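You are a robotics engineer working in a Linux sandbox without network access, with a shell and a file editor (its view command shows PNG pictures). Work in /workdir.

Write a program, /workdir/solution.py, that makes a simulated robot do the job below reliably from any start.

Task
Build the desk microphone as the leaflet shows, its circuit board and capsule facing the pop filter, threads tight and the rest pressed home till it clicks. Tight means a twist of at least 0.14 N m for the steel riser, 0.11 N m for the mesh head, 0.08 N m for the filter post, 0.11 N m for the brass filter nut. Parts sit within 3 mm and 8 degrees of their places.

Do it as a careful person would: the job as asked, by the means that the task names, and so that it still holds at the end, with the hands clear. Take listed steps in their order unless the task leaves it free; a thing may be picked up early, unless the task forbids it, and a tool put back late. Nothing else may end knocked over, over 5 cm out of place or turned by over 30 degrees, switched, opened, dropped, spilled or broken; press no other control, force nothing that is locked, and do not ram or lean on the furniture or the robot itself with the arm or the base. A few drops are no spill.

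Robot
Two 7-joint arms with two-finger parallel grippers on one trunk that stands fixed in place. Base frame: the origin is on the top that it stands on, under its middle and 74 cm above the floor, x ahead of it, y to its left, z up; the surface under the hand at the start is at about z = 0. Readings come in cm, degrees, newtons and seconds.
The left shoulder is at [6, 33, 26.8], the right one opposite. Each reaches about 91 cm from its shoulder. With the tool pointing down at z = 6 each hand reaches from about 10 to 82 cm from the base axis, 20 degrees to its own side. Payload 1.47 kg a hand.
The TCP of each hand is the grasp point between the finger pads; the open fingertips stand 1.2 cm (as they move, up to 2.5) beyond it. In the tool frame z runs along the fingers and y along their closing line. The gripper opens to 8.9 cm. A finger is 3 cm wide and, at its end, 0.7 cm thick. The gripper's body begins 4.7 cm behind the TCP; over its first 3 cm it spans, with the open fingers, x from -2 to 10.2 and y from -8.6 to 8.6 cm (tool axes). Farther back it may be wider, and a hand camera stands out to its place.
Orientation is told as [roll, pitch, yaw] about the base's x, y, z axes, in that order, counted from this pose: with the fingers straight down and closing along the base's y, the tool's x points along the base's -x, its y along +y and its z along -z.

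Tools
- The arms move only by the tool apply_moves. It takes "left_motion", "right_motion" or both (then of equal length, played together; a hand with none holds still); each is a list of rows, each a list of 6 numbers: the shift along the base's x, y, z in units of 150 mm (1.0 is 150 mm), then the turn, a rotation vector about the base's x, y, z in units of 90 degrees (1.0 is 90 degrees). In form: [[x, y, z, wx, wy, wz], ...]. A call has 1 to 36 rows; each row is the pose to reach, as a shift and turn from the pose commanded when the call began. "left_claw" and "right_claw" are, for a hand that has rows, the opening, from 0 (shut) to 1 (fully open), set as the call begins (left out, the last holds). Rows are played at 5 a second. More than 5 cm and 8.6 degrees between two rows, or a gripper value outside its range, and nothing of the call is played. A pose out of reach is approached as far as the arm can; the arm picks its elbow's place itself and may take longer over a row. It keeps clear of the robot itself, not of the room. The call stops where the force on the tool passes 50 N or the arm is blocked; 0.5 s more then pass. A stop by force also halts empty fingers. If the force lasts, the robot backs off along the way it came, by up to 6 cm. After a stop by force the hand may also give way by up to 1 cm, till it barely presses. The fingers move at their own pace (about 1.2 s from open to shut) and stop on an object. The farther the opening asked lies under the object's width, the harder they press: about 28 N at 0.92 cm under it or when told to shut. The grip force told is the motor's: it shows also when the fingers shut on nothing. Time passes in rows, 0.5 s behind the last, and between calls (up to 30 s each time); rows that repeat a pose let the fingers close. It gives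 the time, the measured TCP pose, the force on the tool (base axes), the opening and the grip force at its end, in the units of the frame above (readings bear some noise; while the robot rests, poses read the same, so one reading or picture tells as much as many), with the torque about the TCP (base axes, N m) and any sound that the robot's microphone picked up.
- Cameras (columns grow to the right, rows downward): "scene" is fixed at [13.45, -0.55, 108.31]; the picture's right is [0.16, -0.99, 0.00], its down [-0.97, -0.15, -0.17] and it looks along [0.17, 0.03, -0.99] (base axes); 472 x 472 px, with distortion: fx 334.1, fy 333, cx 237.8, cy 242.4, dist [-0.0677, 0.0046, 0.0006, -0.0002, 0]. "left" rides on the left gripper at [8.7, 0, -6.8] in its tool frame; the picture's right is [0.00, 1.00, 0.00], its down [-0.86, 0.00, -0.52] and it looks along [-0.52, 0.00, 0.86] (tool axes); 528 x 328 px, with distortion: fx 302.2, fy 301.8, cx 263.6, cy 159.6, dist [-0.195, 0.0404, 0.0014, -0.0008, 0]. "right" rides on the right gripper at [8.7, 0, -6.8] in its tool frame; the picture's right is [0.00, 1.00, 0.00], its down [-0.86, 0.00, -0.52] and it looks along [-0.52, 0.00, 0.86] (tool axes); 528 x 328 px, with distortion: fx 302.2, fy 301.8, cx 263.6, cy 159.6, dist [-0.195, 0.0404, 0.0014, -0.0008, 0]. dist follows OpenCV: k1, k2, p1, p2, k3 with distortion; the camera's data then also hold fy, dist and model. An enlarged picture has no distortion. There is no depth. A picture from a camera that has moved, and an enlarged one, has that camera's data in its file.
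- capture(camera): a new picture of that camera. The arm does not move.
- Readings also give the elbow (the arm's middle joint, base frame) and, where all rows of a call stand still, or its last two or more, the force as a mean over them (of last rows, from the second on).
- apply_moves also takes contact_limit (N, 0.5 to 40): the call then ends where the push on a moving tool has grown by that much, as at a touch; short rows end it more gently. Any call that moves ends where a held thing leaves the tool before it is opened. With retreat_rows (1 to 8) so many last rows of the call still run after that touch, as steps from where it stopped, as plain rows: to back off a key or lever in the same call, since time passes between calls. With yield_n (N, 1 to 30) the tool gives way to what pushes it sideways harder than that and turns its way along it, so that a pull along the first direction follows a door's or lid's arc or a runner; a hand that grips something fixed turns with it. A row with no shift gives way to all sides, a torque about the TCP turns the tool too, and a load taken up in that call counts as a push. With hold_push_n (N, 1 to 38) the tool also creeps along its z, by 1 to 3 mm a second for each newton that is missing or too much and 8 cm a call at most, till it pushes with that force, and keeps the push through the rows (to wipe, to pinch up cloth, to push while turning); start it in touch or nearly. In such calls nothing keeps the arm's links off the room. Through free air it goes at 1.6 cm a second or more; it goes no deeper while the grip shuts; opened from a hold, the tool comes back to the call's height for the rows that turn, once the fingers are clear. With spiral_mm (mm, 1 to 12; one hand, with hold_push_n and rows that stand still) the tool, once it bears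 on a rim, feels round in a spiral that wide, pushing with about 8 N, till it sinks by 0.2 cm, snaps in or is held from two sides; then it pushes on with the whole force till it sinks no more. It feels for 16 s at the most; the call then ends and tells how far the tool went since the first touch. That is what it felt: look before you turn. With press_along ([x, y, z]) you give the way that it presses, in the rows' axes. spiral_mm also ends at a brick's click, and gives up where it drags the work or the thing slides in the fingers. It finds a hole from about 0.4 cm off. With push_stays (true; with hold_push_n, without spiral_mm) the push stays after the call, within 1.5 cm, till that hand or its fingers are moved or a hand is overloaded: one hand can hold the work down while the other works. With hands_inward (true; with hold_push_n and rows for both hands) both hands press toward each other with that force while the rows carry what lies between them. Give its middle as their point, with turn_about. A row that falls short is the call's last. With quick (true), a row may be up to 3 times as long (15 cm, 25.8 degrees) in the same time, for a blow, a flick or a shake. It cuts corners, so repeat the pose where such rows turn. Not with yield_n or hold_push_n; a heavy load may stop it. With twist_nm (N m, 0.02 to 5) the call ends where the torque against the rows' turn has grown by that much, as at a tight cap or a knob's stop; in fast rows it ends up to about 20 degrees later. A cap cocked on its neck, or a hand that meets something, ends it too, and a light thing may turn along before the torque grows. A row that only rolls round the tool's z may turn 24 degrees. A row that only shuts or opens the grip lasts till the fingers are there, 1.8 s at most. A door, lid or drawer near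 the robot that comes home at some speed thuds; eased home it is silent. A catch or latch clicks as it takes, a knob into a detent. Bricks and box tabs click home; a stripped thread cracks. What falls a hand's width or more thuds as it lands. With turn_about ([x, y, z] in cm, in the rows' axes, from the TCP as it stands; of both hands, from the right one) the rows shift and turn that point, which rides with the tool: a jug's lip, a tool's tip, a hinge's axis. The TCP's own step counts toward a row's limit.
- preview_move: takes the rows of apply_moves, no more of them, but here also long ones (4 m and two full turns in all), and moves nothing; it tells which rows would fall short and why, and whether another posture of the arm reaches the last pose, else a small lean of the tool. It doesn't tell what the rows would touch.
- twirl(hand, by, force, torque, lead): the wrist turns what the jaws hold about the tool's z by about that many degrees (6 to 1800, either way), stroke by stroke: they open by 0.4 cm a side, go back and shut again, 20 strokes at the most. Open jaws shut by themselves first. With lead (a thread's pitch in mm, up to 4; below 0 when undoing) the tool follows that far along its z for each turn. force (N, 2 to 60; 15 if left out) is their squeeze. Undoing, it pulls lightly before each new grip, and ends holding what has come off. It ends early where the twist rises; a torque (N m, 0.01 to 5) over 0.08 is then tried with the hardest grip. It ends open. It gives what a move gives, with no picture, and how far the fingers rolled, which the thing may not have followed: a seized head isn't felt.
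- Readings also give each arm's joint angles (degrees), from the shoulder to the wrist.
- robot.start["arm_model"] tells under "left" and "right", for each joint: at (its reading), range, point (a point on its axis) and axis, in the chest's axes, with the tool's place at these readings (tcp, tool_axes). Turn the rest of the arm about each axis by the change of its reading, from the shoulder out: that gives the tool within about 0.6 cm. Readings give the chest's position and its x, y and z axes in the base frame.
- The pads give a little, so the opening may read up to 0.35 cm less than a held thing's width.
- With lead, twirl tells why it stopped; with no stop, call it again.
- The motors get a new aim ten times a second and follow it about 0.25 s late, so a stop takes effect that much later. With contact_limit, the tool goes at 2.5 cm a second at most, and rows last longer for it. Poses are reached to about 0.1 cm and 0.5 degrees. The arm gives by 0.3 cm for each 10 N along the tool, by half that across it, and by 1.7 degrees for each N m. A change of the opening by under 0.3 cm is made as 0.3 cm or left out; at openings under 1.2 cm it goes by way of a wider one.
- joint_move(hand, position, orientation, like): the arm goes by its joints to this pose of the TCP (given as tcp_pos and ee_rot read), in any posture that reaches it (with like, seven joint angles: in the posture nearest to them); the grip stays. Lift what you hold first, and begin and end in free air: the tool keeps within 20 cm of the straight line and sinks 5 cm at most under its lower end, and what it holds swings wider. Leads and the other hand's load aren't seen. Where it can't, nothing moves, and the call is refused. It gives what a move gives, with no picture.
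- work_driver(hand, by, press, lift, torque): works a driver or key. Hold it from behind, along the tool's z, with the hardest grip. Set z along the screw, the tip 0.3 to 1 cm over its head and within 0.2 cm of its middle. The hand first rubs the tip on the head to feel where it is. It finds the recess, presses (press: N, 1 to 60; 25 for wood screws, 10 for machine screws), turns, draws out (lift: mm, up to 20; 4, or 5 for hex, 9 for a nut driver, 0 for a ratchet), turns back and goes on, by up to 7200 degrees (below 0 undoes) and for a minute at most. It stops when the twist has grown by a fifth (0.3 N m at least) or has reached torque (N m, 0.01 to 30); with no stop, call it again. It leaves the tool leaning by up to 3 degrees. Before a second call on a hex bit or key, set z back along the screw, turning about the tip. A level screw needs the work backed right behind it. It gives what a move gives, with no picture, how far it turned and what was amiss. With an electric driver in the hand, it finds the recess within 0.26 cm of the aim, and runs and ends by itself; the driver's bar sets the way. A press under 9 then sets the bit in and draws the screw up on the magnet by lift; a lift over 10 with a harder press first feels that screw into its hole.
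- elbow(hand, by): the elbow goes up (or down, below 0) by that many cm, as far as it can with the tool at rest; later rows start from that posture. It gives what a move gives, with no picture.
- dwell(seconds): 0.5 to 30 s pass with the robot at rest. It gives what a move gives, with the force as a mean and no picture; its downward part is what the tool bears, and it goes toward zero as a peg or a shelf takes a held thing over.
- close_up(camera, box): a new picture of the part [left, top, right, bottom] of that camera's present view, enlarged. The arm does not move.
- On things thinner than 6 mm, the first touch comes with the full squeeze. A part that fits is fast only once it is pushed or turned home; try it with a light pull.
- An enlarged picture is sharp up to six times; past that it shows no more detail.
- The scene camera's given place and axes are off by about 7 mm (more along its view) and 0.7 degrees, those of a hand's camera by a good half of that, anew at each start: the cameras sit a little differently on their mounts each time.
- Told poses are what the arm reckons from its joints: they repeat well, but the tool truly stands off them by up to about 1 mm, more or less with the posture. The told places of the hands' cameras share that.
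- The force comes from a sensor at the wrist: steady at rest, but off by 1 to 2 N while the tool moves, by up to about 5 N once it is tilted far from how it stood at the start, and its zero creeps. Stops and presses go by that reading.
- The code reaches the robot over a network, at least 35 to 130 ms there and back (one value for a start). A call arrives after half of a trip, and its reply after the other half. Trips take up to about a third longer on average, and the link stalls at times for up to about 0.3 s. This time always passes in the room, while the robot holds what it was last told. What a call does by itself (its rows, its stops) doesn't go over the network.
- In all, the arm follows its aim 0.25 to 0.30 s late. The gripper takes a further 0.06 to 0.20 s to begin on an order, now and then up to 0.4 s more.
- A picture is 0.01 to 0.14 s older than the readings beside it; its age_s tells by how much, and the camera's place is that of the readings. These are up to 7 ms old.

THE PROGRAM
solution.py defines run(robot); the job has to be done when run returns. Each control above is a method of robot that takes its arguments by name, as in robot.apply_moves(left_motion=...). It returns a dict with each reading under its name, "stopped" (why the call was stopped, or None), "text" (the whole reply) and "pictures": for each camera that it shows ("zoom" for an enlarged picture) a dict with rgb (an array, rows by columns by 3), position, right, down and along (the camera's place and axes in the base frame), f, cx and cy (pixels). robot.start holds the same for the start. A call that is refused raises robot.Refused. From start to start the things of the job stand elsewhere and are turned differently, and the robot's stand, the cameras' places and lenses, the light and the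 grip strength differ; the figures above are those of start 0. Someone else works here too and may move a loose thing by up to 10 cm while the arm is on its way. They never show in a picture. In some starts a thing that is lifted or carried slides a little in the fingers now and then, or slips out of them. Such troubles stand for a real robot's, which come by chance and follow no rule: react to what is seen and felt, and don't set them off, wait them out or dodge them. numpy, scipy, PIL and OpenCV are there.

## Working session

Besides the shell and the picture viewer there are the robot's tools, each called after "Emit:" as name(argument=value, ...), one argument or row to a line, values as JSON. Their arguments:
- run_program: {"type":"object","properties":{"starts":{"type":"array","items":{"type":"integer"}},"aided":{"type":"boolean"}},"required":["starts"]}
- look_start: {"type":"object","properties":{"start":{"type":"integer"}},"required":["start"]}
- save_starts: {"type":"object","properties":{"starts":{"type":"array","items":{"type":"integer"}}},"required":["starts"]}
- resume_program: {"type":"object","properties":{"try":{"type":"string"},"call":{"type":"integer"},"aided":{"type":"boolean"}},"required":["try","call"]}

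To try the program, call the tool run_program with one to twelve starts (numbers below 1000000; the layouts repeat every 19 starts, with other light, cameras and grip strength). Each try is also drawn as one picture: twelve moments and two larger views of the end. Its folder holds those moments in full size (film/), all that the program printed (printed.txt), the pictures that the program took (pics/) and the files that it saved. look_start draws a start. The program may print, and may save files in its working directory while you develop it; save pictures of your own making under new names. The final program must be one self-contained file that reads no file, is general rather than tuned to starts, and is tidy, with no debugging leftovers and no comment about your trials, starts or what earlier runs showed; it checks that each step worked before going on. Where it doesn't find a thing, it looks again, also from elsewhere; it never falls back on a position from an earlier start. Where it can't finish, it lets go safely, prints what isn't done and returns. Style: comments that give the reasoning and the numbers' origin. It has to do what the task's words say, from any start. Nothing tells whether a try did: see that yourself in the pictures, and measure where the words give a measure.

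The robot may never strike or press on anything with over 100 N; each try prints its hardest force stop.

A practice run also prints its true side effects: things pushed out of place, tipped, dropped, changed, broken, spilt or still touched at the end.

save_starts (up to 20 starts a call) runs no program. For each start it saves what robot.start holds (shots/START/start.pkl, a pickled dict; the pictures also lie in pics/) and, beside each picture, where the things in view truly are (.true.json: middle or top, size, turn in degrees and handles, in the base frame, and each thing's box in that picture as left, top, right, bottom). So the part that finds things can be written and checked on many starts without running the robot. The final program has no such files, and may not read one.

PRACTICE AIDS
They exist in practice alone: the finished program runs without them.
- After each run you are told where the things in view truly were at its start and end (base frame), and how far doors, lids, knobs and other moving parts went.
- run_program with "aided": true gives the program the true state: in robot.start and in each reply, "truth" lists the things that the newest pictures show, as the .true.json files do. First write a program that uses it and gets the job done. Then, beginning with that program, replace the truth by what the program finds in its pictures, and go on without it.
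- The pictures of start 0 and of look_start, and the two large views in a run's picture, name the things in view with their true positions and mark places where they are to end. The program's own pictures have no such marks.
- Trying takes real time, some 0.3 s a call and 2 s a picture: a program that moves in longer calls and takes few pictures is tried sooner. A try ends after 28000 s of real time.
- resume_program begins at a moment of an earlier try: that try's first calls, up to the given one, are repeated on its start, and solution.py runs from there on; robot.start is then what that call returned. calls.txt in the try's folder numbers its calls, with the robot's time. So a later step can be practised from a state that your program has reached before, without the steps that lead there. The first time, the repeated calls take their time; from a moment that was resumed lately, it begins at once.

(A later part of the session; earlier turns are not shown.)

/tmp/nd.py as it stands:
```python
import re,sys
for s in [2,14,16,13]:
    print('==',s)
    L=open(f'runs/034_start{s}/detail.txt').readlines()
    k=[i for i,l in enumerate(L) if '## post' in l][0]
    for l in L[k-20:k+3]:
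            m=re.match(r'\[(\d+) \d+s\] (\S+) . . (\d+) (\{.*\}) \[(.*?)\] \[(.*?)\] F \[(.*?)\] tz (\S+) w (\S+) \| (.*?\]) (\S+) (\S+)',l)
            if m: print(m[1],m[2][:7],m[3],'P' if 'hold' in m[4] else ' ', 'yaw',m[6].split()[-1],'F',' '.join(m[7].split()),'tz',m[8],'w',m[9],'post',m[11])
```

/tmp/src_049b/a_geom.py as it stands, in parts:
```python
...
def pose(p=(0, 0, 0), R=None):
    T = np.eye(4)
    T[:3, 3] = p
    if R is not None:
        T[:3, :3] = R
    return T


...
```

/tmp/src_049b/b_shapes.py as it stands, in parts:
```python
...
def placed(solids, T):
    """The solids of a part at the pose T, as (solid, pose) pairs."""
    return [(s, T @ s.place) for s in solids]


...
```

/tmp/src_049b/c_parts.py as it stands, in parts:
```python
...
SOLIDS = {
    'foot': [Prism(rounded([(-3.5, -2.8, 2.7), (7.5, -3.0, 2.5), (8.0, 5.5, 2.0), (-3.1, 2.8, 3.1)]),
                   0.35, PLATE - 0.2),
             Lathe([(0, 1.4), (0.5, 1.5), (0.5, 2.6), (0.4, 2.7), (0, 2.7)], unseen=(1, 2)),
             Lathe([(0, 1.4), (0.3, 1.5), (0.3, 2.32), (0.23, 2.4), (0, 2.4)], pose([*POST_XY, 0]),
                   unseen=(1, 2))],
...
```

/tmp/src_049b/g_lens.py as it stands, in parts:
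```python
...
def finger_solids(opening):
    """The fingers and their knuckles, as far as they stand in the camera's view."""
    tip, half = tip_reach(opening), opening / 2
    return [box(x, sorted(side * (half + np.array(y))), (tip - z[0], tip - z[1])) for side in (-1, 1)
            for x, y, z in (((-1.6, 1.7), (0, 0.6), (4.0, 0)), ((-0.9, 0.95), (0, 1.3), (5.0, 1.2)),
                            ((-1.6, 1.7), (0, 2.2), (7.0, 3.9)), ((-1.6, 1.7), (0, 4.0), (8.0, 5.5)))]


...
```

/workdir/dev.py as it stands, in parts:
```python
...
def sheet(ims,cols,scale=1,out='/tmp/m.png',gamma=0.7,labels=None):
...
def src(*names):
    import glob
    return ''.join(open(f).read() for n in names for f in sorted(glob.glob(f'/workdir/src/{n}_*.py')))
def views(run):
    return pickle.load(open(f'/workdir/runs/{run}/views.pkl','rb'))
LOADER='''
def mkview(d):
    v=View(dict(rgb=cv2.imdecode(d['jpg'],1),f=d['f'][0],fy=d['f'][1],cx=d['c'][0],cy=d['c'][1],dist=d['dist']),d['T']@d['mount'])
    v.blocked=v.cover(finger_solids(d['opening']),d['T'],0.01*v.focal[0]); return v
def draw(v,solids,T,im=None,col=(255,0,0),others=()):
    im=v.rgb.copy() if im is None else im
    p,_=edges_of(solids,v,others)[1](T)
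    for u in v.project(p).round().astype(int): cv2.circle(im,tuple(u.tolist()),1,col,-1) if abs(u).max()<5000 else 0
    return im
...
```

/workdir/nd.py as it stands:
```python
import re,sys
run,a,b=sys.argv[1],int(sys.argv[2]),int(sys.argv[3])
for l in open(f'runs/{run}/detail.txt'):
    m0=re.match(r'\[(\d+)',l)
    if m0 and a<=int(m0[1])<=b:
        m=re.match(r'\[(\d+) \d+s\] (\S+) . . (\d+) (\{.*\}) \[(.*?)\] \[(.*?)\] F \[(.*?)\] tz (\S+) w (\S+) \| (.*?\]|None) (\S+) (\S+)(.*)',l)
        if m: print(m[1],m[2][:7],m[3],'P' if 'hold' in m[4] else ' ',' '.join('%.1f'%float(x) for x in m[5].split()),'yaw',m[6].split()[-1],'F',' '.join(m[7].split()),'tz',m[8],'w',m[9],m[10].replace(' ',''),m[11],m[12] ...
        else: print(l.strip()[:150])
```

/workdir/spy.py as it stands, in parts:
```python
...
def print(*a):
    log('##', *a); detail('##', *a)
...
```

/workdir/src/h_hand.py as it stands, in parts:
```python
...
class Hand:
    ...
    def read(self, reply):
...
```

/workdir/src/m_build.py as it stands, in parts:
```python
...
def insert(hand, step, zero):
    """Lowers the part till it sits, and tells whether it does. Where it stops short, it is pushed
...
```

```bash
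cd /workdir && python3 nd.py 052_start92 666 695 | cut -c1-130; grep -h -B3 "inserted" runs/044_*/log.txt runs/05*/log.txt | grep -A3 -E "held.*yaw" | grep -B3 -E "inserted .* in ([5-9]|[12][0-9]) calls" | grep -c inserted; for f in runs/044_*/log.txt runs/05*/log.txt; do awk '/TAKE/{p=$4} /inserted/{print p,$4,$6}' $f; done | sort | uniq -c | awk '{printf "%s:%s,%s x%s; ", $2,$3,$4,$1}'
```

```text
666 carry 6   27.0 -7.5 27.9 yaw 132.6 F 0.5 -0.2 -0.3 tz 0.02 w 0.56 [27.6,-8.1,25.4] -137.0 0  
669 aim 11   26.0 -6.6 23.2 yaw 132.6 F 0.1 -0.4 -0.2 tz 0.02 w 0.56 [26.5,-7.1,20.7] -137.0 3  
672 aim 5   27.1 -7.9 23.1 yaw 132.6 F 0.1 -0.8 -0.3 tz 0.01 w 0.56 [27.6,-8.4,20.6] -137.0 2  
673 build_i 0   27.1 -7.9 23.1 yaw 132.6 F 0.2 -0.5 -0.3 tz 0.0 w 0.56 [27.6,-8.4,20.6] -137.0 2  
674 insert 25   27.1 -7.9 22.5 yaw 132.6 F 0.1 -0.1 0.8 tz 0.02 w 0.56 [27.6,-8.5,20.0] -137.0 2  stop7the force on the tool chang
675 insert 6 P 27.1 -7.9 22.5 yaw 132.6 F -1.2 1.6 3.9 tz 0.04 w 0.56 [27.6,-8.5,20.0] -137.0 2  
676 insert 4   27.0 -7.7 22.8 yaw 132.6 F 0.6 -0.4 -0.3 tz 0.01 w 0.56 [27.5,-8.3,20.3] -137.0 2  
677 insert 23   27.0 -7.8 20.3 yaw 132.6 F 0.2 -0.7 0.5 tz 0.01 w 0.56 [27.5,-8.3,17.9] -137.0 2  stop19the force on the tool chan
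678 insert 6 P 27.0 -7.8 20.3 yaw 132.6 F 0. -0.2 3.5 tz 0.01 w 0.56 [27.5,-8.3,17.8] -137.0 2  
679 insert 4   27.0 -8.0 22.9 yaw 132.6 F 0.5 -0.4 -0.3 tz 0.0 w 0.56 [27.5,-8.5,20.4] -137.0 2  
680 insert 23   27.0 -8.0 22.5 yaw 132.6 F 0.9 -0.4 0.1 tz 0.01 w 0.56 [27.5,-8.5,20.0] -137.0 2  stop4the force on the tool chang
681 insert 6 P 27.0 -8.0 22.5 yaw 132.6 F 0. 0.5 4.3 tz 0.02 w 0.56 [27.6,-8.6,20.0] -137.0 2  
682 insert 4   27.3 -7.8 22.9 yaw 132.6 F 0.3 -0.6 -0.4 tz 0.01 w 0.56 [27.8,-8.3,20.4] -137.0 2  
683 insert 23   27.2 -7.8 22.5 yaw 132.6 F 0. -0.1 0.6 tz 0.01 w 0.56 [27.8,-8.3,20.0] -137.0 2  stop5the force on the tool change
684 insert 6 P 27.2 -7.8 21.5 yaw 132.6 F -0.2 0.1 0.1 tz 0.01 w 0.56 [27.7,-8.3,19.0] -137.0 2  
685 insert 3   27.2 -7.8 21.5 yaw 132.6 F 0. 0.2 -0.1 tz 0.01 w 0.56 [27.7,-8.3,19.0] -137.0 2  
686 insert 14   27.2 -7.8 20.4 yaw 132.6 F 0.1 0.1 0.4 tz 0.01 w 0.56 [27.7,-8.3,17.9] -137.0 2  stop10the force on the tool chang
687 insert 6 P 27.2 -7.8 20.4 yaw 132.7 F -0.8 2.4 4.1 tz 0.05 w 0.56 [27.7,-8.3,17.9] -137.0 2  
688 insert 4   27.2 -8.1 22.9 yaw 132.7 F 0.5 -0.1 -0.4 tz 0.02 w 0.56 [27.7,-8.6,20.4] -137.0 2  
689 insert 23   27.2 -8.1 22.5 yaw 132.7 F 0. -0.2 0.6 tz 0.01 w 0.56 [27.7,-8.6,20.0] -137.0 2  stop5the force on the tool change
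690 insert 6 P 27.2 -8.1 22.5 yaw 132.7 F -0.6 0.9 3.8 tz 0.02 w 0.56 [27.8,-8.7,20.0] -137.0 2  
691 insert 4   27.1 -7.7 22.8 yaw 132.7 F -0.1 -0.7 0. tz 0.02 w 0.56 [27.6,-8.2,20.4] -137.0 2  
692 insert 23   27.1 -7.7 20.4 yaw 132.7 F 0.4 -0.1 0.1 tz 0.03 w 0.56 [27.6,-8.2,17.9] -137.0 2  stop19the force on the tool chan
693 insert 6 P 27.1 -7.7 20.3 yaw 132.7 F -0.1 0.7 4.3 tz 0.03 w 0.56 [27.7,-8.2,17.8] -137.0 2  
694 insert 4   26.9 -7.9 22.9 yaw 132.7 F 0.3 -0.4 -0.2 tz 0.01 w 0.56 [27.4,-8.4,20.4] -137.0 2  
695 build_i 6   26.9 -7.5 27.8 yaw 132.4 F 0.3 -0.4 -0.3 tz 0.02 w 0.56 [27.5,-8.0,25.4] -138.0 0  
31
board:True,10 x1; board:True,14 x1; board:True,3 x18; board:True,4 x12; board:True,6 x4; capsule:False,28 x1; capsule:True,3 x34; capsule:True,4 x1; capsule:True,6 x1; deck:True,3 x35; filter:False,21 x6; filter:True,3 x16; filter:True,6 x18; frame:True,3 x21; frame:True,4 x15; head:True,3 x35; mount:True,3 x36; nut:True,3 x31; nut:True,4 x3; post:True,3 x33; post:True,4 x1; post:True,7 x1; ring:True,3 x1; ring:True,4 x33; ring:True,6 x1; riser:True,3 x35; riser:True,4 x2; sleeve:True,4 x34; sleeve:True,8 x1; 
```

```bash
cd /workdir && cat > /tmp/t.py <<'E'
from dev import *
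exec(src(*'abcdefghik')); exec(LOADER)
V={d['n']:d for d in views('052_start92')}
ims=[]
for n,m in ((668,670),(670,671),(671,671)):
    d=V[n]; v=mkview(d); G=V[m]['load'][1]
    im=draw(v,SOLIDS['filter'],d['T']@G,others=placed(finger_solids(d['opening'])[::4], d['T']))
    if n==671:
        t=d['truth']['post']; print(t, d['truth']['filter'], (d['T']@G)[:3,3])
        im=draw(v,SOLIDS['post'],pose([*t['centre'][:2],1.6]),im,(0,255,0))
    ims.append(im)
ims.append(mkview(V[671]).rgb)
sheet(ims,2,1.2)
E
OMP_NUM_THREADS=1 timeout 500 python3 -c "import sys; sys.path.insert(0,'.'); exec(open('/tmp/t.py').read())"; grep calibrate runs/052_start92/log.txt
```

```text
{'name': 'filter post', 'centre': [30.2, -11.0, 8.8], 'size': [2.8, 2.7, 14.4], 'yaw': -101.0, 'tilt': 0, 'foot_top_z': [1.6, 16.0]} {'name': 'pop filter', 'centre': [26.5, -7.1, 20.7], 'size': [2.2, 10.0, 7.8], 'yaw': -137.0, 'tilt': 3, 'foot_top_z': [16.6, 24.8]} [29.037 -9.891 16.836]
[12 17s]    calibrate left False [ 0.37  0.05 -0.21] [-1.04  0.54  1.18] [-0.02  0.01]
[33 42s]    calibrate left True [0.57 0.49 0.35] [0.36 0.88 0.08] [-0.03  0.01]
[58 68s]    calibrate right True [0.16 0.11 0.19] [-0.14  0.13  0.21] [0.03 0.03]
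```

View /tmp/m.png

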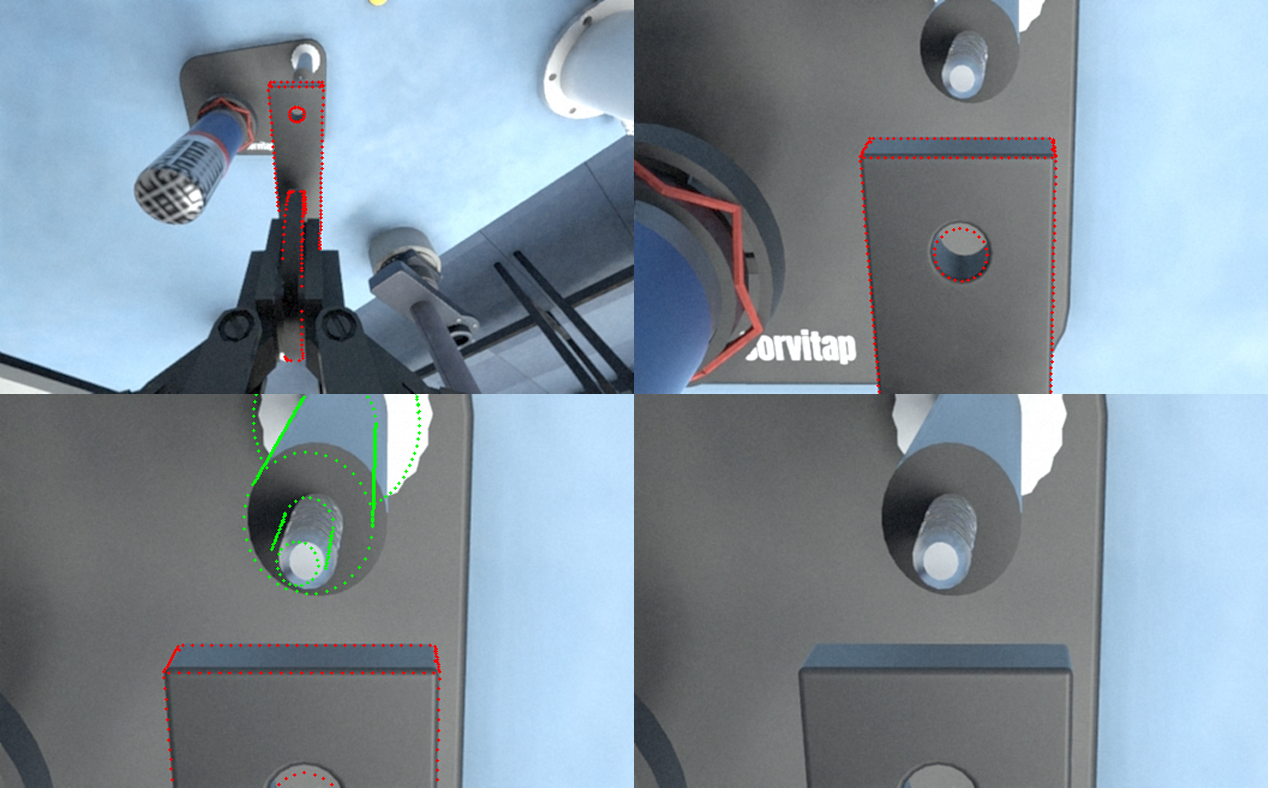

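```bash
cd /workdir; wc -l src/*.py; cat src/l_work.py
```

```text
   112 src/a_geom.py
   148 src/b_shapes.py
   122 src/c_parts.py
   189 src/d_view.py
    76 src/e_arm.py
   140 src/f_find.py
    47 src/g_lens.py
   224 src/h_hand.py
   140 src/i_room.py
   249 src/j_bench.py
   275 src/k_plan.py
    91 src/l_work.py
   409 src/m_build.py
   105 src/n_run.py
  2327 total
# ======================================================================================
# Taking, carrying and putting down.
# ======================================================================================
def take(bench, plan):
    try:
        grasp(bench, plan)
    except Setback as setback:
        plan.part.upsets += isinstance(setback, Moved)
        if not isinstance(setback, Moved) or plan.part.upsets % 3 == 0:
            plan.part.shunned.append((plan.hand, plan.grip.T))      # the next attempt takes another grip
        raise


def grasp(bench, plan):
    """Goes down to the part, looking at it from high and from close by, and shuts the jaws on it."""
    part, hand = plan.part, plan.hand
    bench.ready(hand)
    hand.jump(plan.descent[0], plan.q)
    there = plan.descent[1:] + plan.approach
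    if not (hand.can_follow(there) and any(hand.can_follow(there + poses + goal[1:]) for poses, goal in plan.onward)):
        raise Setback(f"the {hand.side} arm can't take the {part.name} that way")
    bench.check(hand)
    hand.follow(plan.descent[1:] + plan.descent[-1:], plan.opening)
    bench.check(hand)
    if not bench.confirm(hand, part, bench.loose):
        part.lose()
        raise Moved(f"the {part.name} isn't where it was")
    grip = min(plan.grips(part), key=lambda grip: sum(apart(grip.T, plan.grip.T) / np.array([1, 10])), default=None)
    if grip is None or not alike(grip.T, plan.grip.T, 1.5, 15) or abs(grip.width - plan.grip.width) > 0.4:
        raise Moved(f'the {part.name} lies otherwise than it seemed')
    over = shifted(grip.T, plan.back)
    if not is_clear([over] + way(over, grip.T), hand_shape(hand.opening), bench.things(hand, [part]), -0.15):
        raise Setback(f'the {part.name} is too close to something')
    hand.follow(through(hand.T, over))
    if hand.go(grip.T, step=0.5, contact_limit=5) and not alike(hand.T, grip.T, 0.3, 3):
        hand.go(over)
        raise Setback(f'the hand met something on its way to the {part.name}')
    G = inv(hand.T) @ part.T
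    G[1, 3] = (inv(grip.T) @ part.T)[1, 3]      # the jaws centre it
    hand.jaws(0)
    if not -0.45 < hand.opening - grip.width < 0.25:    # the pads give a little
        hand.jaws(plan.opening)
        hand.go(over)
        part.lose()
        raise Setback(f'the jaws missed the {part.name}')
    hand.load = Load(part, G, hand.opening, grip.R)


def carry(bench, hand, goals):
    """Brings the held part to the first of the goals that it can, and returns that goal."""
    for poses, goal in carry_ways(bench, hand, hand.q, hand.T, hand.load, goals(bench, hand, hand.load)):
        if hand.can_follow(poses + goal[1:]):
            hand.follow(poses + poses[-1:])
            return goal
    raise NoWay(f'there is no way to carry the {hand.load.part.name}')


def let_go(hand, load, slack):
    """Opens the jaws and lifts them off the part."""
    hand.load = None
    top = apply(hand.T @ load.G, load.part.corners)[:, 2].max() + 0.5       # the fingers may have slid down it
    hand.jaws(load.width + slack)
    hand.rise(top + 1 - headroom(hand.T, hand_shape(hand.opening)), step=1.0)


def lower(hand, by):
    """Lowers the held part, by so much at most, till what is under it is felt."""
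    zero, lowest = hand.force, shifted(hand.T, -by * Z)
    for _ in range(3):      # the sensor's noise may end the way down early
        if not hand.go(lowest, step=0.12, contact_limit=2.5) or (hand.force - zero)[2] > 1.5:
            break
    hand.ease(zero)


def put_down(bench, hand):
    """Sets the held part onto a free spot; if it hasn't been lifted yet and can't be, it stays where it is."""
    part = hand.load.part
    try:
        goal = carry(bench, hand, bench_goals)[-1]
    except NoWay:
        if not alike(hand.T @ hand.load.G, part.T, 0.3, 5):
            raise
        part.shunned.append((hand, hand.T))
    else:
        lower(hand, hand.height - goal[2, 3] + 0.8)
        part.T, part.merit, part.shunned = part.righted(goal @ hand.load.G), 0.0, []
        if all(abs(part.T[2, 2] - rest[2, 2]) > 0.03 for rest in part.rests):
            part.lose()     # it will tip over into one of its rests
    let_go(hand, hand.load, 1.6)
```

```bash
cd /workdir; cat src/h_hand.py; cat mk2.sh; cat rep.sh
```

```text
# ======================================================================================
# One hand: its moves, its readings and its camera.
# ======================================================================================
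GIVE = np.array([0.025, 0.025, 0.05])       # cm that the arm gives for each N, across the upright tool and along it


class Setback(Exception):
    """Something didn't go as planned. The step is begun again from what is then seen."""


class Moved(Setback):
    """A part isn't where it was; the plan itself was sound."""


class NoWay(Setback):
    """A held part can't be brought to where it should go."""


class GiveUp(Exception):
    """The job can't be finished."""


# A held part, its pose in the tool's axes, the jaws' opening on it, and its axes if it is put down again.
Load = namedtuple('Load', 'part G width R')


class Hand:
    def __init__(self, robot, side):
        self.robot, self.side = robot, side
        self.outward = 1 if side == 'left' else -1
        self.chain = Chain(robot.start['arm_model'][side],
                           pose(robot.start['chest position'], np.array(robot.start['chest axes']).T))
        self.lens = View(robot.start['pictures'][side], pose())
        self.mount, self.cast = None, None      # see calibrate
        self.bias = np.zeros(3)
        self.load, self.parked = None, False
        self.sounds, self.stopped = '', ''      # what has been heard, and why the last move ended early
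        self.read(robot.start)
        # Parked, the arm stretches out and back. That turns its shoulder and elbow away from the other arm's work.
        self.rest = self.stance(125, 50)

    def read(self, reply):
        told = {key[len(self.side) + 1:]: value for key, value in reply.items() if key.startswith(self.side)}
        self.T = pose(told['tcp_pos'] + self.bias,
                      Rotation.from_euler('xyz', told['ee_rot'], degrees=True).as_matrix() @ TOOL_DOWN)
        self.q, self.opening = np.array(told['joint angles'], float), told['width']
        self.gripping = told['gripper_force'] > 5 and self.opening > 0.3
        self.force, self.torque = np.array(told['contact_force'], float), np.array(told['torque'], float)
        self.sounds += ' '.join(line for line in reply['text'].split('\n') if line.startswith('heard'))

    def check_hold(self):
        """The jaws are told to shut all the time, so they close in when a part gets away."""
        load = self.load
        if self.opening > load.width - 0.3 and 'left the tool' not in self.stopped:
            return
        self.read(self.robot.dwell(seconds=1.5))
        if self.opening < 0.15:
            self.load = None
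            load.part.lose(self.T[:3, 3])
            raise Setback(f'the {load.part.name} slipped out of the fingers')
        if self.opening < load.width - 0.3:
            self.load = load._replace(width=self.opening)
            raise Setback(f'the {load.part.name} has shifted in the fingers')

    @property
    def height(self):
        return self.T[2, 3]

    # ---- moves
    def follow(self, poses, opening=None, **options):
        """Plays the poses as rows. Returns whether a limit among the options ended them early."""
        self.parked = False
        poses = list(poses) or [self.T]
        if opening is not None:
            options[self.side + '_claw'] = float(np.clip(opening / FULL_OPENING, 0, 1))
        while poses:
            # A call's turns are told from its first pose, so they have to stay under half a turn.
            turning = np.cumsum([apart(A, B)[1] for A, B in zip([self.T] + poses, poses[:36])])
            count = max(1, int((turning < 165).sum()))
            self.call('apply_moves', **self.rows(poses[:count]), **options)
            if 'left the tool' in self.stopped:     # check_hold has found nothing amiss, so go on
                poses = poses[np.argmin([sum(apart(self.T, T)) for T in poses[:count]]):]
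                continue
            goal, poses = poses[count - 1], poses[count:]
            if self.stopped and 'blocked' not in self.stopped and {'contact_limit', 'twist_nm', 'hold_push_n'} & set(options):
                return True
            shift, turn = apart(self.T, goal)
            if self.stopped or (turn > 15 if 'hold_push_n' in options else turn > 5 or shift > 1.5):
                raise Setback(f"the {self.side} arm didn't get to where it was sent")
        return False

    def rows(self, poses):
        rows, turn = [], np.zeros(3)
        for T in poses:
            short = rotvec(T[:3, :3] @ self.T[:3, :3].T)
            turn = min(short, short - 360 * unit(short), key=lambda each: np.linalg.norm(each - turn))   # past half a turn
            rows.append(np.r_[(T[:3, 3] - self.T[:3, 3]) / 15, turn / 90].round(5).tolist())
        return {self.side + '_motion': rows}

    def nudge(self, shift=(0, 0, 0), yaw=0.0):
        """A small step from the commanded pose, which under load is not where the tool is; then a short rest."""
        self.call('apply_moves', **{self.side + '_motion': [[*(np.array(shift) / 15).tolist(), 0, 0, yaw / 90]] * 3})

    def can_follow(self, poses):
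        """Asks the robot whether its own body and joints allow this way."""
        poses = [self.T] + poses
        while len(poses) > 37:      # the pose that is missed the least is left out, till they fit into one call
            flat = np.array([(T[:3] * [10, 10, 10, 1]).ravel() for T in poses])
            steps, skips = (np.linalg.norm(flat[k:] - flat[:-k], axis=1) for k in (1, 2))
            del poses[1 + np.argmin(steps[1:] + steps[:-1] - 0.9 * skips)]
        try:
            return 'would fall short' not in self.robot.preview_move(**self.rows(poses[1:]))['text']
        except self.robot.Refused:
            return False

    def call(self, control, **arguments):
        try:
            reply = getattr(self.robot, control)(**arguments)
        except self.robot.Refused as refusal:
            raise Setback(f'a move of the {self.side} arm was refused ({refusal})') from None
        self.read(reply)
        self.stopped = reply['stopped'] or ''
        if self.load:
            self.check_hold()

    def go(self, T, opening=None, step=3.0, **options):
        return self.follow(way(self.T, T, step), opening, **options)

    def rise(self, by, step=3.0, **options):
        return self.go(shifted(self.T, by * Z), step=step, **options)

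    def rest_a_moment(self):
        """The readings of a tool at rest are means, and free of the errors that moving brings."""
        self.call('dwell', seconds=0.6)

    def jaws(self, opening):
        self.follow([self.T], opening)

    def push(self, force, **options):
        self.follow([self.T] * 6, hold_push_n=force, **options)

    def ease(self, zero, ways=(1, 1, 1)):
        """Lets the arm's spring go slack in these directions; zero is the force read in free air."""
        self.nudge((self.force - zero) * GIVE * ways)

    def jump(self, T, q):
        """To the pose T by the joints, in the posture q. Only for an empty hand, high over the bench."""
        for bearing in (55, 10):        # the robot finds no way where the straight line leads over its shoulder
            with suppress(Setback):
                return self.by_joints(T, q)
            self.by_joints(*self.stance(bearing))
        return self.by_joints(T, q)

    def by_joints(self, T, q):
        self.parked = False
        angles = Rotation.from_matrix(T[:3, :3] @ TOOL_DOWN).as_euler('xyz', degrees=True)
        self.call('joint_move', hand=self.side, position=T[:3, 3].tolist(), orientation=angles.tolist(), like=q.tolist())
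        if apart(self.T, T)[0] > 1.5:
            raise Setback(f"the {self.side} arm didn't get to where it was sent")

    def stance(self, bearing, reach=36):
        """A high pose with the arm swung outward by so many degrees and the wrist unwound, and its posture."""
        bearing *= self.outward
        T = pose(self.chain.shoulder + reach * level(bearing) + 14 * Z, tool_axes(bearing + 180))
        return T, self.postures(T)[0]

    def strain(self, points):
        """A cost for working at these points: the arm does best from 28 to 48 cm off its shoulder."""
        span = np.linalg.norm((points - self.chain.shoulder)[..., :2], axis=-1)
        return 0.02 * (np.abs(span - 38) - 10).clip(min=0) ** 2

    def postures(self, T):
        """The elbow-up postures that reach T, those far from the joints' limits first."""
        base = -self.outward * heading(T[:3, 3] - self.chain.shoulder)
        wrist = wrap(-180 + self.outward * yaw_of(T) + base)
        wrists = [wrist] + [wrist - 360 * np.sign(wrist)] * int(abs(wrist) > 150)
        found = [self.chain.solve(T, [base, -20, 0, 130, 0, 80, q7], 0.5, 60) for q7 in wrists]
        return sorted((q for q in found if q is not None and self.chain.margin(q) > JOINT_MARGIN),
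                      key=lambda q: -self.chain.margin(q))

    # ---- pictures
    def wide(self):
        return self.robot.capture(camera=self.side)['pictures'][self.side]

    def enlarged(self, points, margin):
        """An enlarged picture of these points (given in the camera's axes) and a margin round them."""
        pixels = self.lens.project(points)
        low, high = pixels.min(0), pixels.max(0)
        half = (high - low) / 2 + margin * self.lens.scale(np.mean(points, 0))
        half = np.array([WIDTH, HEIGHT]) / 2 * np.clip(max(2 * half / [WIDTH, HEIGHT]), 1 / 6, 1)     # sharp up to 6 times
        middle = np.clip((low + high) / 2, half, [WIDTH, HEIGHT] - half)
        frame = np.r_[middle - half, middle + half].round().astype(int).tolist()
        return self.robot.close_up(camera=self.side, box=frame)['pictures']['zoom']

    def view(self, points=None, margin=1.0):
        """A new picture, wide or enlarged round the points."""
        picture = self.wide() if points is None else self.enlarged(apply(inv(self.T @ self.mount), points), margin)
        axes = Rotation.from_matrix(np.array([picture[key] for key in ('right', 'down', 'along')]).T).as_matrix()
        # The camera's told place is steadier than the TCP's reading, so the tool's pose is taken from it.
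        T = pose(picture['position'], axes) @ inv(TOLD_MOUNT)
        self.bias += 0.3 * (T - self.T)[:3, 3]
        self.T = T
        view = View(picture, T @ self.mount)
        view.blocked = view.cover(finger_solids(self.opening), T, 0.01 * view.focal[0])
        if self.load:
            view.blocked |= view.cover(self.load.part.solids, T @ self.load.G, 5)
        return view

    def calibrate(self):
        """Works out the camera's true place from the fingers, seen open and shut against the bench."""
        self.jaws(FULL_OPENING)
        mount, pictures = rough_mount(self.wide()), []
        for state, side in (('open', (1, 1, 1)), ('open', (1, -1, 1)), ('shut', None)):
            ends = np.reshape(FINGER_EDGES[state], (-1, 3))
            if state == 'shut':
                self.follow([self.T] * 2, 0)
            points = ends * side if side else np.vstack([ends, ends * [1, -1, 1]])
            pictures.append((self.enlarged(apply(inv(mount), points), 0.6), state))
        self.jaws(FULL_OPENING)
        self.mount, support = exact_mount(pictures, mount)
        self.cast = colour_cast(self.view())
        return support > 0.6


#!/bin/sh
# ./mk2.sh [extra files] -> solution.py = src pieces + extras
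cd /workdir; cat src/[a-z]_*.py "$@" > solution.py
#!/bin/sh
# rep.sh RUN : the program's prints (but seated/turned), events, per start
for d in runs/$1_start*; do echo "== $d"; grep -E '##|ON SEAT|ROUND|LANDED|CRASH|HEARD|STOP|MOVES|NO CLICK|shut in \[.+\]|END' $d/log.txt | grep -vE 'MOVES filter.*make_fast|STOP.*left the tool' | cut -c1-170; done
```

```bash
cd /workdir; cat src/m_build.py
```

```text
# ======================================================================================
# Building a part in.
# ======================================================================================
def measure_foot(bench, hand):
    """Measures the foot anew, with what is built on it: it may have been moved, or have turned with a thread."""
    view, foot = hand.view(), bench.foot
    sure = len(foot.solids) - sum(len(part.solids) for part in bench.seats if part.name == 'filter')    # that may be askew
    sight = edges_of(foot.solids[:sure], view, placed(foot.solids[sure:], foot.T))
    T = settle(sight, foot.T, (X, Y), 1.5, Z, 6)
    T, support = fit_edges([sight], T, freedom([0.5 * X, 0.5 * Y], [3 * Z]))
    if support < 0.18:      # a true fit has 0.3 or more
        hand.rise(HIGH + 4 - hand.height)
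        before = foot.T
        foot.lose()
        bench.look(hand)
        foot.T = before if foot.T is None else foot.T       # enough to keep clear of it till the hand is empty
        raise Moved("the foot isn't where it was")
    foot.T = T
    return support


def measure_held(hand, within=np.inf):
    """Measures how the part sits in the fingers, or just its stretch within so many cm of its axis.
    They fix it along y, but it can slide and swivel between them."""
    part, held = hand.load.part, hand.T @ hand.load.G
    view = hand.view(apply(held, part.corners[np.hypot(*part.corners.T[:2]) < within]), 1.3)
    view.blocked[:] = False
    held = hand.T @ hand.load.G
    sight = edges_of(part.solids, view, placed(finger_solids(hand.opening)[::4], hand.T))
    x, y, z = hand.T[:3, :3].T
    depth = part.height + (held[2, 3] - hand.height) + tip_reach(hand.opening)      # of its top between the fingers
    slide, swivel = (np.clip(depth - 0.3, 0.1, 3.6), 10) if within == np.inf else (0.1, 0)      # a stretch shows neither
    fits = []
    for slid, (reach, swing) in product(np.arange(0, slide, 0.35), ((0.8, swivel), (0.25, 0))):
        T = settle(sight, shifted(held, slid * z), (x, 0.25 / reach * y), reach, y, swing)
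        shifts = [0.3 * x, 0.1 * y, (0.2 if slid or not swivel else 0.05) * z]
        T, support = fit_edges([sight], T, freedom(shifts, [0.3 * swivel * y], lever=(T - hand.T)[:3, 3] @ x * x))
        # A shift along the line of sight hardly shows, so the fit that needs the least change is preferred.
        fits.append((support - 0.05 * bool(slid) - 0.5 * abs((part.centre(T) - part.centre(held)) @ x), support, T))
    _, support, T = max(fits, key=lambda fit: fit[0])
    if support < 0.2:       # a true fit has 0.33 or more
        raise Setback(f"the {part.name} doesn't sit in the fingers as it should")
    hand.load = hand.load._replace(G=inv(hand.T) @ T)
    return support


def measure_target(bench, hand, step):
    """Measures the top of what the part goes onto, and returns the foot's pose that goes with it."""
    foot = bench.foot
    target = [solid for solid in foot.solids[1:] if np.linalg.norm(solid.place[:2, 3] - step.xy) < 1
              and apply(solid.place, solid.corners())[:, 2].max() > step.rim - 5.6]
    if hand.load.part.name == 'nut':
        del target[1:]      # only the post: the filter droops till the nut holds it
    others = placed([solid for solid in foot.solids if solid not in target], foot.T)
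    corners = np.vstack([apply(foot.T @ solid.place, solid.corners()) for solid in target])
    sight = edges_of(target, hand.view(corners[corners[:, 2] > step.rim - 5.6], 1.0), others)
    T = settle(sight, foot.T, (X, Y), 0.6)
    return fit_edges([sight], T, freedom([0.3 * X, 0.3 * Y], [2 * Z] * (hand.load.part.name == 'board')))


def measure_seated(bench, hand, part, turns=(0,), droop=0):
    """Looks for a part on its seat, turned by one of these angles. Returns by how much it is, or None if it isn't there."""
    foot, step = bench.foot, STEPS[part.name]
    height = step.home if part in bench.seats else step.sits
    seats = [foot.T @ pose([*step.xy, height], rot(Z, turn) @ rot(X, droop)) for turn in turns]
    view = hand.view(np.vstack([apply(T, part.corners) for T in seats]), 0.8)
    sight = edges_of(part.solids, view, placed(foot.solids, foot.T))
    unsure = freedom([0.2 * X, 0.2 * Y, 0.02 * droop * Z], [2 * Z * (part.name in ROLLS)], turn=0.5 + 0.1 * droop)
    fits = [fit_edges([sight], settle(sight, T, (X, Y), 0.4, Z, 3 * (len(turns) > 1)), unsure) for T in seats]
    T, support = max(fits, key=lambda fit: fit[1])
    return wrap(heading(T[:3, 0]) - bench.foot_yaw()) * (part.name in ROLLS) if support > 0.2 else None


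def measure_loose(bench, hand, part):
    """As measure_seated, for a part that only lies there. The filter droops till the nut holds it."""
    return measure_seated(bench, hand, part, range(-20, 21, 5) if part.name in ROLLS else (0,), 11 * (part.name == 'filter'))


def aim(bench, hand, step, goal):
    """Brings the held part right over its seat, and tells whether it got there without touching anything."""
    spin = inv(bench.foot.T @ pose([*step.xy, step.home])) @ goal[1] @ hand.load.G

    def hover(foot, back=0.0):
        T = foot @ pose([*step.xy, step.rim + 0.8], spin[:3, :3]) @ pose(-back * Y)
        T = pose(T[:3, 3], align(T[:3, 2], Z) @ T[:3, :3]) @ inv(hand.load.G)
        return not hand.follow(way(hand.T, T, 0.5) + [T], contact_limit=5)

    measure_foot(bench, hand)
    measure_held(hand)
    if hand.load.part.name == 'filter':     # its arm hides the stud; drawn back, it shows the hole right beside it
        if not hover(bench.foot.T, 1.7):
            return False
        measure_held(hand, 2.0)
    T, support = measure_target(bench, hand, step)
    return hover(T if support > 0.15 else bench.foot.T)


def insert(hand, step, zero):
    """Lowers the part till it sits, and tells whether it does. Where it stops short, it is pushed
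    lightly, and then felt round with. Its height is known to about 0.1 cm."""
    def short():
        return (hand.T @ hand.load.G)[2, 3] - step.sits

    over = hand.T
    allowed = min(0.25, 0.4 * (step.rim - step.sits))       # the deck's rim is only 0.27 cm over its seat
    for k in range(7):
        if not hand.rise(-short() - 0.6, step=0.15, contact_limit=3):
            return False        # there is nothing under it
        before = short()
        hand.push(4.5)
        stuck = short() > max(allowed, before - 0.2)
        if stuck and hand.load.part.name == 'filter':       # the spiral's 8 N would swivel it in the jaws
            hand.follow(through(hand.T, over, shifted(over, 0.18 * level(yaw_of(over) + 120 * k + 60 * (k > 2)))))
            continue
        if stuck:
            hand.push(8, spiral_mm=3)
            allowed = 0.5 if 'two sides' in hand.stopped else 0.25      # it may have slid in the fingers unseen
        if short() < allowed:
            hand.ease(zero, (1, 1, 0))
            return short() > -0.5 and np.linalg.norm((hand.T - over)[:2, 3]) < 0.6      # else it is beside its seat
        hand.ease(zero)
    return False


def press(hand, zero):
    """Presses the part till it clicks, which takes about 20 N, and tells whether it did. The arm's give turns up to
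    half of a push sideways, which would cock the part; so each small step also gives way to the force from the side."""
    for _ in range(30):
        push = hand.force - zero
        if 'snap' in hand.sounds or push[2] > 34:
            break
        hand.nudge(push * GIVE * [1, 1, 0] - 0.15 * Z)
    for share in (0.4, 0.6, 1.0):
        hand.ease(zero, (1, 1, share))
    return 'snap' in hand.sounds


def snap_in(hand, zero):
    """Presses the held part home. One that is cocked drops straight when it is let go, and is then pressed again."""
    load, hand.load, level_grip = hand.load, None, hand.T
    clicked = press(hand, zero)
    if not clicked and load.part.name != 'capsule':     # which could topple off its stud
        hand.jaws(load.width + 0.8)
        hand.go(level_grip)
        hand.jaws(0)
        if abs(hand.opening - load.width) > 0.4:
            load.part.lose(hand.T[:3, 3])
            let_go(hand, load, 1.6)
            raise Setback(f'the {load.part.name} has sprung off its seat')
        clicked = press(hand, zero)
    hand.load = load._replace(width=hand.opening)
    return clicked


def seat(bench, hand, goal):
    """Sets the held part onto its seat, and presses it home if it has a catch."""
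    part = hand.load.part
    for _ in range(3):
        aimed = aim(bench, hand, STEPS[part.name], goal)
        hand.rest_a_moment()
        over, zero, hand.sounds = hand.T, hand.force, ''
        if aimed and insert(hand, STEPS[part.name], zero) and (part.name not in SNAPS or snap_in(hand, zero)):
            return hand.ease(zero)
        hand.follow(way(hand.T, over, 0.5) + through(over, at_height(over, goal[0][2, 3]), goal[0]))
    raise Setback(f"the {part.name} doesn't go in")


class Wrench:
    """The hand at work on a thread: it turns the part through a window of yaws, lets go, and turns back."""

    def __init__(self, hand, window):
        self.hand, self.window, self.part, self.width = hand, window, hand.load.part, hand.load.width
        self.step, self.thread = STEPS[self.part.name], THREADS[self.part.name]
        self.axis, self.first = (hand.T @ hand.load.G)[:3, 3], yaw_of(hand.T)
        self.total, self.slack = 0.0, 0.0       # degrees turned; the twist that is read with the jaws open
        self.taken_at = 0.0                     # where in the window the jaws were shut; None while they are open
        hand.load = None

    def used(self):
        """How far through the window the hand has come."""
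        return wrap(self.first - yaw_of(self.hand.T) - self.window / 2) + self.window / 2

    def rolled(self, T, by, pace):
        """The poses that turn T clockwise about the thread's axis, by up to pace degrees a row."""
        centred = np.linalg.norm((T[:3, 3] - self.axis)[:2]) < 0.2      # only a row that merely rolls may be long
        count = int(np.ceil(abs(by) / (pace if centred else min(pace, 8))))
        return [turned(T, rot(Z, -by * (k + 1) / count), self.axis) for k in range(count)]

    def roll(self, by, pace, **options):
        """Returns whether a limit among the options ended the turn."""
        hand, poses = self.hand, self.rolled(self.hand.T, by, pace)
        stopped = hand.follow(poses + poses[-1:], **options)
        strain = (hand.T - poses[-1])[:3, 3] * [1, 1, 0]
        if not stopped and np.linalg.norm(strain) > 0.2:        # the thread has held the hand back: its axis lies elsewhere
            hand.nudge(strain)
            if abs(by) > 50:
                self.axis[:2] += np.linalg.solve((np.eye(3) - rot(Z, -by))[:2, :2], strain[:2])
        return stopped

    def release(self):
        if self.taken_at is not None:
            self.total, self.taken_at = self.total + self.used() - self.taken_at, None
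            self.hand.jaws(self.width + 1.0)

    def regrip(self, at=0.0):
        """Takes hold anew, so far into the window."""
        hand, step = self.hand, self.step
        self.release()
        if hand.opening > self.width + 1.3:
            hand.jaws(self.width + 1.0)
        height = step.sits - (step.sits - step.home) * np.clip(self.total / self.thread.turn, 0, 1)
        centred = pose([*self.axis[:2], height + step.tips + tip_reach(self.width)], tool_axes(yaw_of(hand.T)))
        poses = way(hand.T, centred, 1.0) + self.rolled(centred, at - self.used(), 22)
        hand.follow(poses + poses[-1:] * 3)
        force, self.slack = hand.force, hand.torque[2]
        hand.jaws(0)
        self.taken_at = self.used()
        if abs(hand.opening - self.width) > 0.4:
            self.release()
            raise Setback(f'the {self.part.name} has fallen off its thread')
        self.axis[:2] += ((hand.force - force) * GIVE)[:2]      # the jaws have found the true axis

    def run_down(self, until):
        """Turns till the thread seats, and tells whether it does before so many degrees have been turned in all.
        A stop comes some 0.3 s late, so the first stroke and those near the seat are slow."""
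        while self.total < until - 5:
            stroke = min(self.window - self.used(), until - self.total)
            fast = 0 < self.total < 0.85 * self.thread.turn - stroke
            if self.roll(stroke, 20 if fast else 6, hold_push_n=3, twist_nm=0.15 if fast else 0.05) \
                    and self.draw_up(0.05, 20) > 0.04:
                return True
            self.regrip()
        return False

    def draw_up(self, goal, limit):
        """Turns in small steps, by limit at most, till the thread bears this twist; returns the most that it bore.
        The twist is read at rest, since a turning thread gives short peaks that are far higher."""
        self.regrip()
        twist = most = 0.0
        while twist < goal and limit > 0:
            by = np.clip((goal + 0.01 - twist) / self.thread.rate, 1, 4)
            if self.used() + by > self.window + 2:
                self.regrip()
            self.hand.nudge(yaw=-by)
            twist, limit = self.hand.torque[2] - self.slack, limit - by
            most = max(most, twist)
        return most

    def back_off(self, by):
        while by > 5:
            stroke = min(by, self.window)
            self.regrip(stroke)
            self.roll(-stroke, 8)
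            by -= stroke

    def tighten(self):
        """Runs the thread down and draws it up; returns the twist that it bore."""
        twist = self.draw_up(self.thread.goal, 60) if self.run_down(1.6 * self.thread.turn) else 0.0
        self.release()
        return twist

    def lift_off(self, by):
        self.release()
        self.hand.rise(self.part.height - self.step.tips + by, step=1.0)


def filter_error(bench, hand):
    """By how many degrees the filter is turned from its place, going by a picture from over the nut."""
    hand.jaws(7.2)
    measure_foot(bench, hand)
    error = measure_seated(bench, hand, next(part for part in bench.seats if part.name == 'filter'), range(-35, 21, 5))
    if error is None:
        raise GiveUp("the filter can't be made out under its nut")
    return error


def square_filter(bench, hand, error, goal):
    """Turns the filter to the goal (degrees off its place), by shutting the jaws on its disc there.
    The open jaws take in a disc that is 15 degrees off; one that is farther off is pushed along."""
    over_nut, things = hand.T, bench.things(hand, [part for part in bench.seats if part.name == 'filter'])
    for half in sorted((90, -90), key=lambda half: abs(wrap(bench.foot_yaw() + half - yaw_of(over_nut)))):
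        first, last = (bench.foot.T @ pose([*POST_XY, 0], rot(Z, turn)) @ pose([0, -5.0, 20.7], tool_axes(half))
                       for turn in (error - np.clip(error - goal, -15, 15), goal))
        poses = through(over_nut, at_height(first, hand.height), first, last)
        if is_clear([over_nut] + poses, hand_shape(6.0), things, -0.5) and hand.can_follow(poses):
            hand.jaws(6.0)
            if not hand.follow(poses, contact_limit=6):
                hand.jaws(0)
                hand.rest_a_moment()
                hand.jaws(3.0)
            return hand.follow(through(hand.T, at_height(hand.T, over_nut[2, 3]), over_nut))
    return None


def fasten_filter(bench, wrench):
    """The nut drags the filter round as it comes down, so that is squared a third of a turn before the nut seats.
    It can't be done later: a nut that has been drawn up would undo the post's thread and not its own."""
    hand, thread = wrench.hand, wrench.thread
    seated = wrench.run_down(thread.turn - 120)
    for tries_left in (3, 2, 1, 0):
        wrench.lift_off(6)
        error = filter_error(bench, hand)
        if not tries_left or (seated and abs(error - 0.5) < 2.2):
            break
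        if seated:
            wrench.back_off(120)
            wrench.lift_off(6)
        square_filter(bench, hand, error, 1.2)      # the nut takes about that much back
        wrench.regrip()
        seated = wrench.run_down(1.6 * thread.turn)
    wrench.regrip()
    twist = wrench.tighten()
    wrench.lift_off(6)
    error = filter_error(bench, hand)
    if error < -3:      # the nut has drawn the post further in, which can spare 8 degrees and still be tight
        square_filter(bench, hand, error, min(error + 8, -1))
        error = filter_error(bench, hand)
    if abs(error) > 4.4:        # which puts its middle 3 mm off
        print(f'Not done: the filter stands {error:.0f} degrees askew.')
    return twist


def screw_in(bench, hand, goal):
    load = hand.load
    wrench = Wrench(hand, SPIN * (len(goal) - 2))
    twist = fasten_filter(bench, wrench) if load.part.name == 'nut' else wrench.tighten()
    if load.part.name != 'nut':
        wrench.lift_off(1)
    if twist < wrench.thread.tight + 0.01:
        raise Setback(f"the {load.part.name} hasn't got tight")


def make_fast(bench, hand, goal):
    """Finishes with a part that is held on its seat."""
    part = hand.load.part
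    part.lose(hand.T[:3, 3])        # unless it proves to be built in
    if part.name in THREADS:
        screw_in(bench, hand, goal)
    else:
        let_go(hand, hand.load, 1.0)
        turn = 0 if part.name in SNAPS else measure_loose(bench, hand, part)
        if turn is None or (abs(turn) > 8 and part.name == 'board'):        # the filter is squared with the nut
            raise Setback(f"the {part.name} hasn't stayed on its seat")
    bench.built_in(part)


def build_in(bench, hand):
    goal = carry(bench, hand, seat_goals)
    seat(bench, hand, goal)
    make_fast(bench, hand, goal)


def go_over_seat(bench, part):
    """Brings an empty hand over a part's seat. Returns the hand and its way to build the part in, if there is one."""
    step = STEPS[part.name]
    for hand in sorted(bench.hands, key=lambda hand: hand.strain(bench.foot.T[:3, 3])):
        things = bench.things(hand)
        for goal, q in islice(seat_postures(bench, hand, part), 12):
            eye = shifted(goal[1], Z * (step.rim - step.home + part.height - step.tips + 1))    # it may sit on the rim
            q = traced(hand.chain, q, way(goal[0], eye), things)
            higher = q is not None and next(ways_up(hand.chain, q, eye, hand_shape(step.width + 1.0), things), None)
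            if higher:
                bench.ready(hand)
                hand.jump(higher[0][-1], higher[1])
                descent = higher[0][-2::-1] + [eye, eye]
                if hand.can_follow(descent + goal[1:]):
                    hand.follow(descent, step.width + 1.0)
                    return hand, goal
    return None, None


def take_on_seat(bench, hand, part):
    """Takes hold of a part if it is seen and felt on its seat, and tells whether it is."""
    measure_foot(bench, hand)
    step, eye, hold, turn = STEPS[part.name], hand.T, hold_of(part.name), measure_loose(bench, hand, part)
    if turn is None:
        return False
    T = min((bench.foot.T @ pose([*step.xy, step.sits], rot(Z, turn)) @ spin for spin in part.spins()),
            key=lambda T: apart(T @ hold, eye)[1])
    hand.go(at_height(T @ hold, hand.height))
    if not hand.go(T @ hold, step=0.5, contact_limit=5) or alike(hand.T, T @ hold, 0.3, 3):
        hand.jaws(0)
    if abs(hand.opening - step.width) > 0.3:
        hand.jaws(step.width + 1.0)
        hand.go(at_height(hand.T, eye[2, 3]), step=1.0)
        return False
    part.T, hand.load = T, Load(part, inv(hold), hand.opening, T[:3, :3])
    return True


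def resume_on_seat(bench, part):
    """A part that got away over its seat may be on it, and is then built in from there. Returns whether it was."""
    if bench.foot.T is None or part.last_seen is None or \
            np.linalg.norm(apply(inv(bench.foot.T), part.last_seen)[:2] - STEPS[part.name].xy) > 7:
        return False
    hand, goal = go_over_seat(bench, part)
    if not hand or not take_on_seat(bench, hand, part):
        return False
    zero = hand.force
    if hand.rise(1.0, step=0.12, contact_limit=5):      # it has caught already; the foot weighs over twice that
        hand.ease(zero)
    else:
        hand.rise(goal[0][2, 3] - hand.height, step=0.5)
        hand.go(goal[0])
        seat(bench, hand, goal)
    make_fast(bench, hand, goal)
    return True
```

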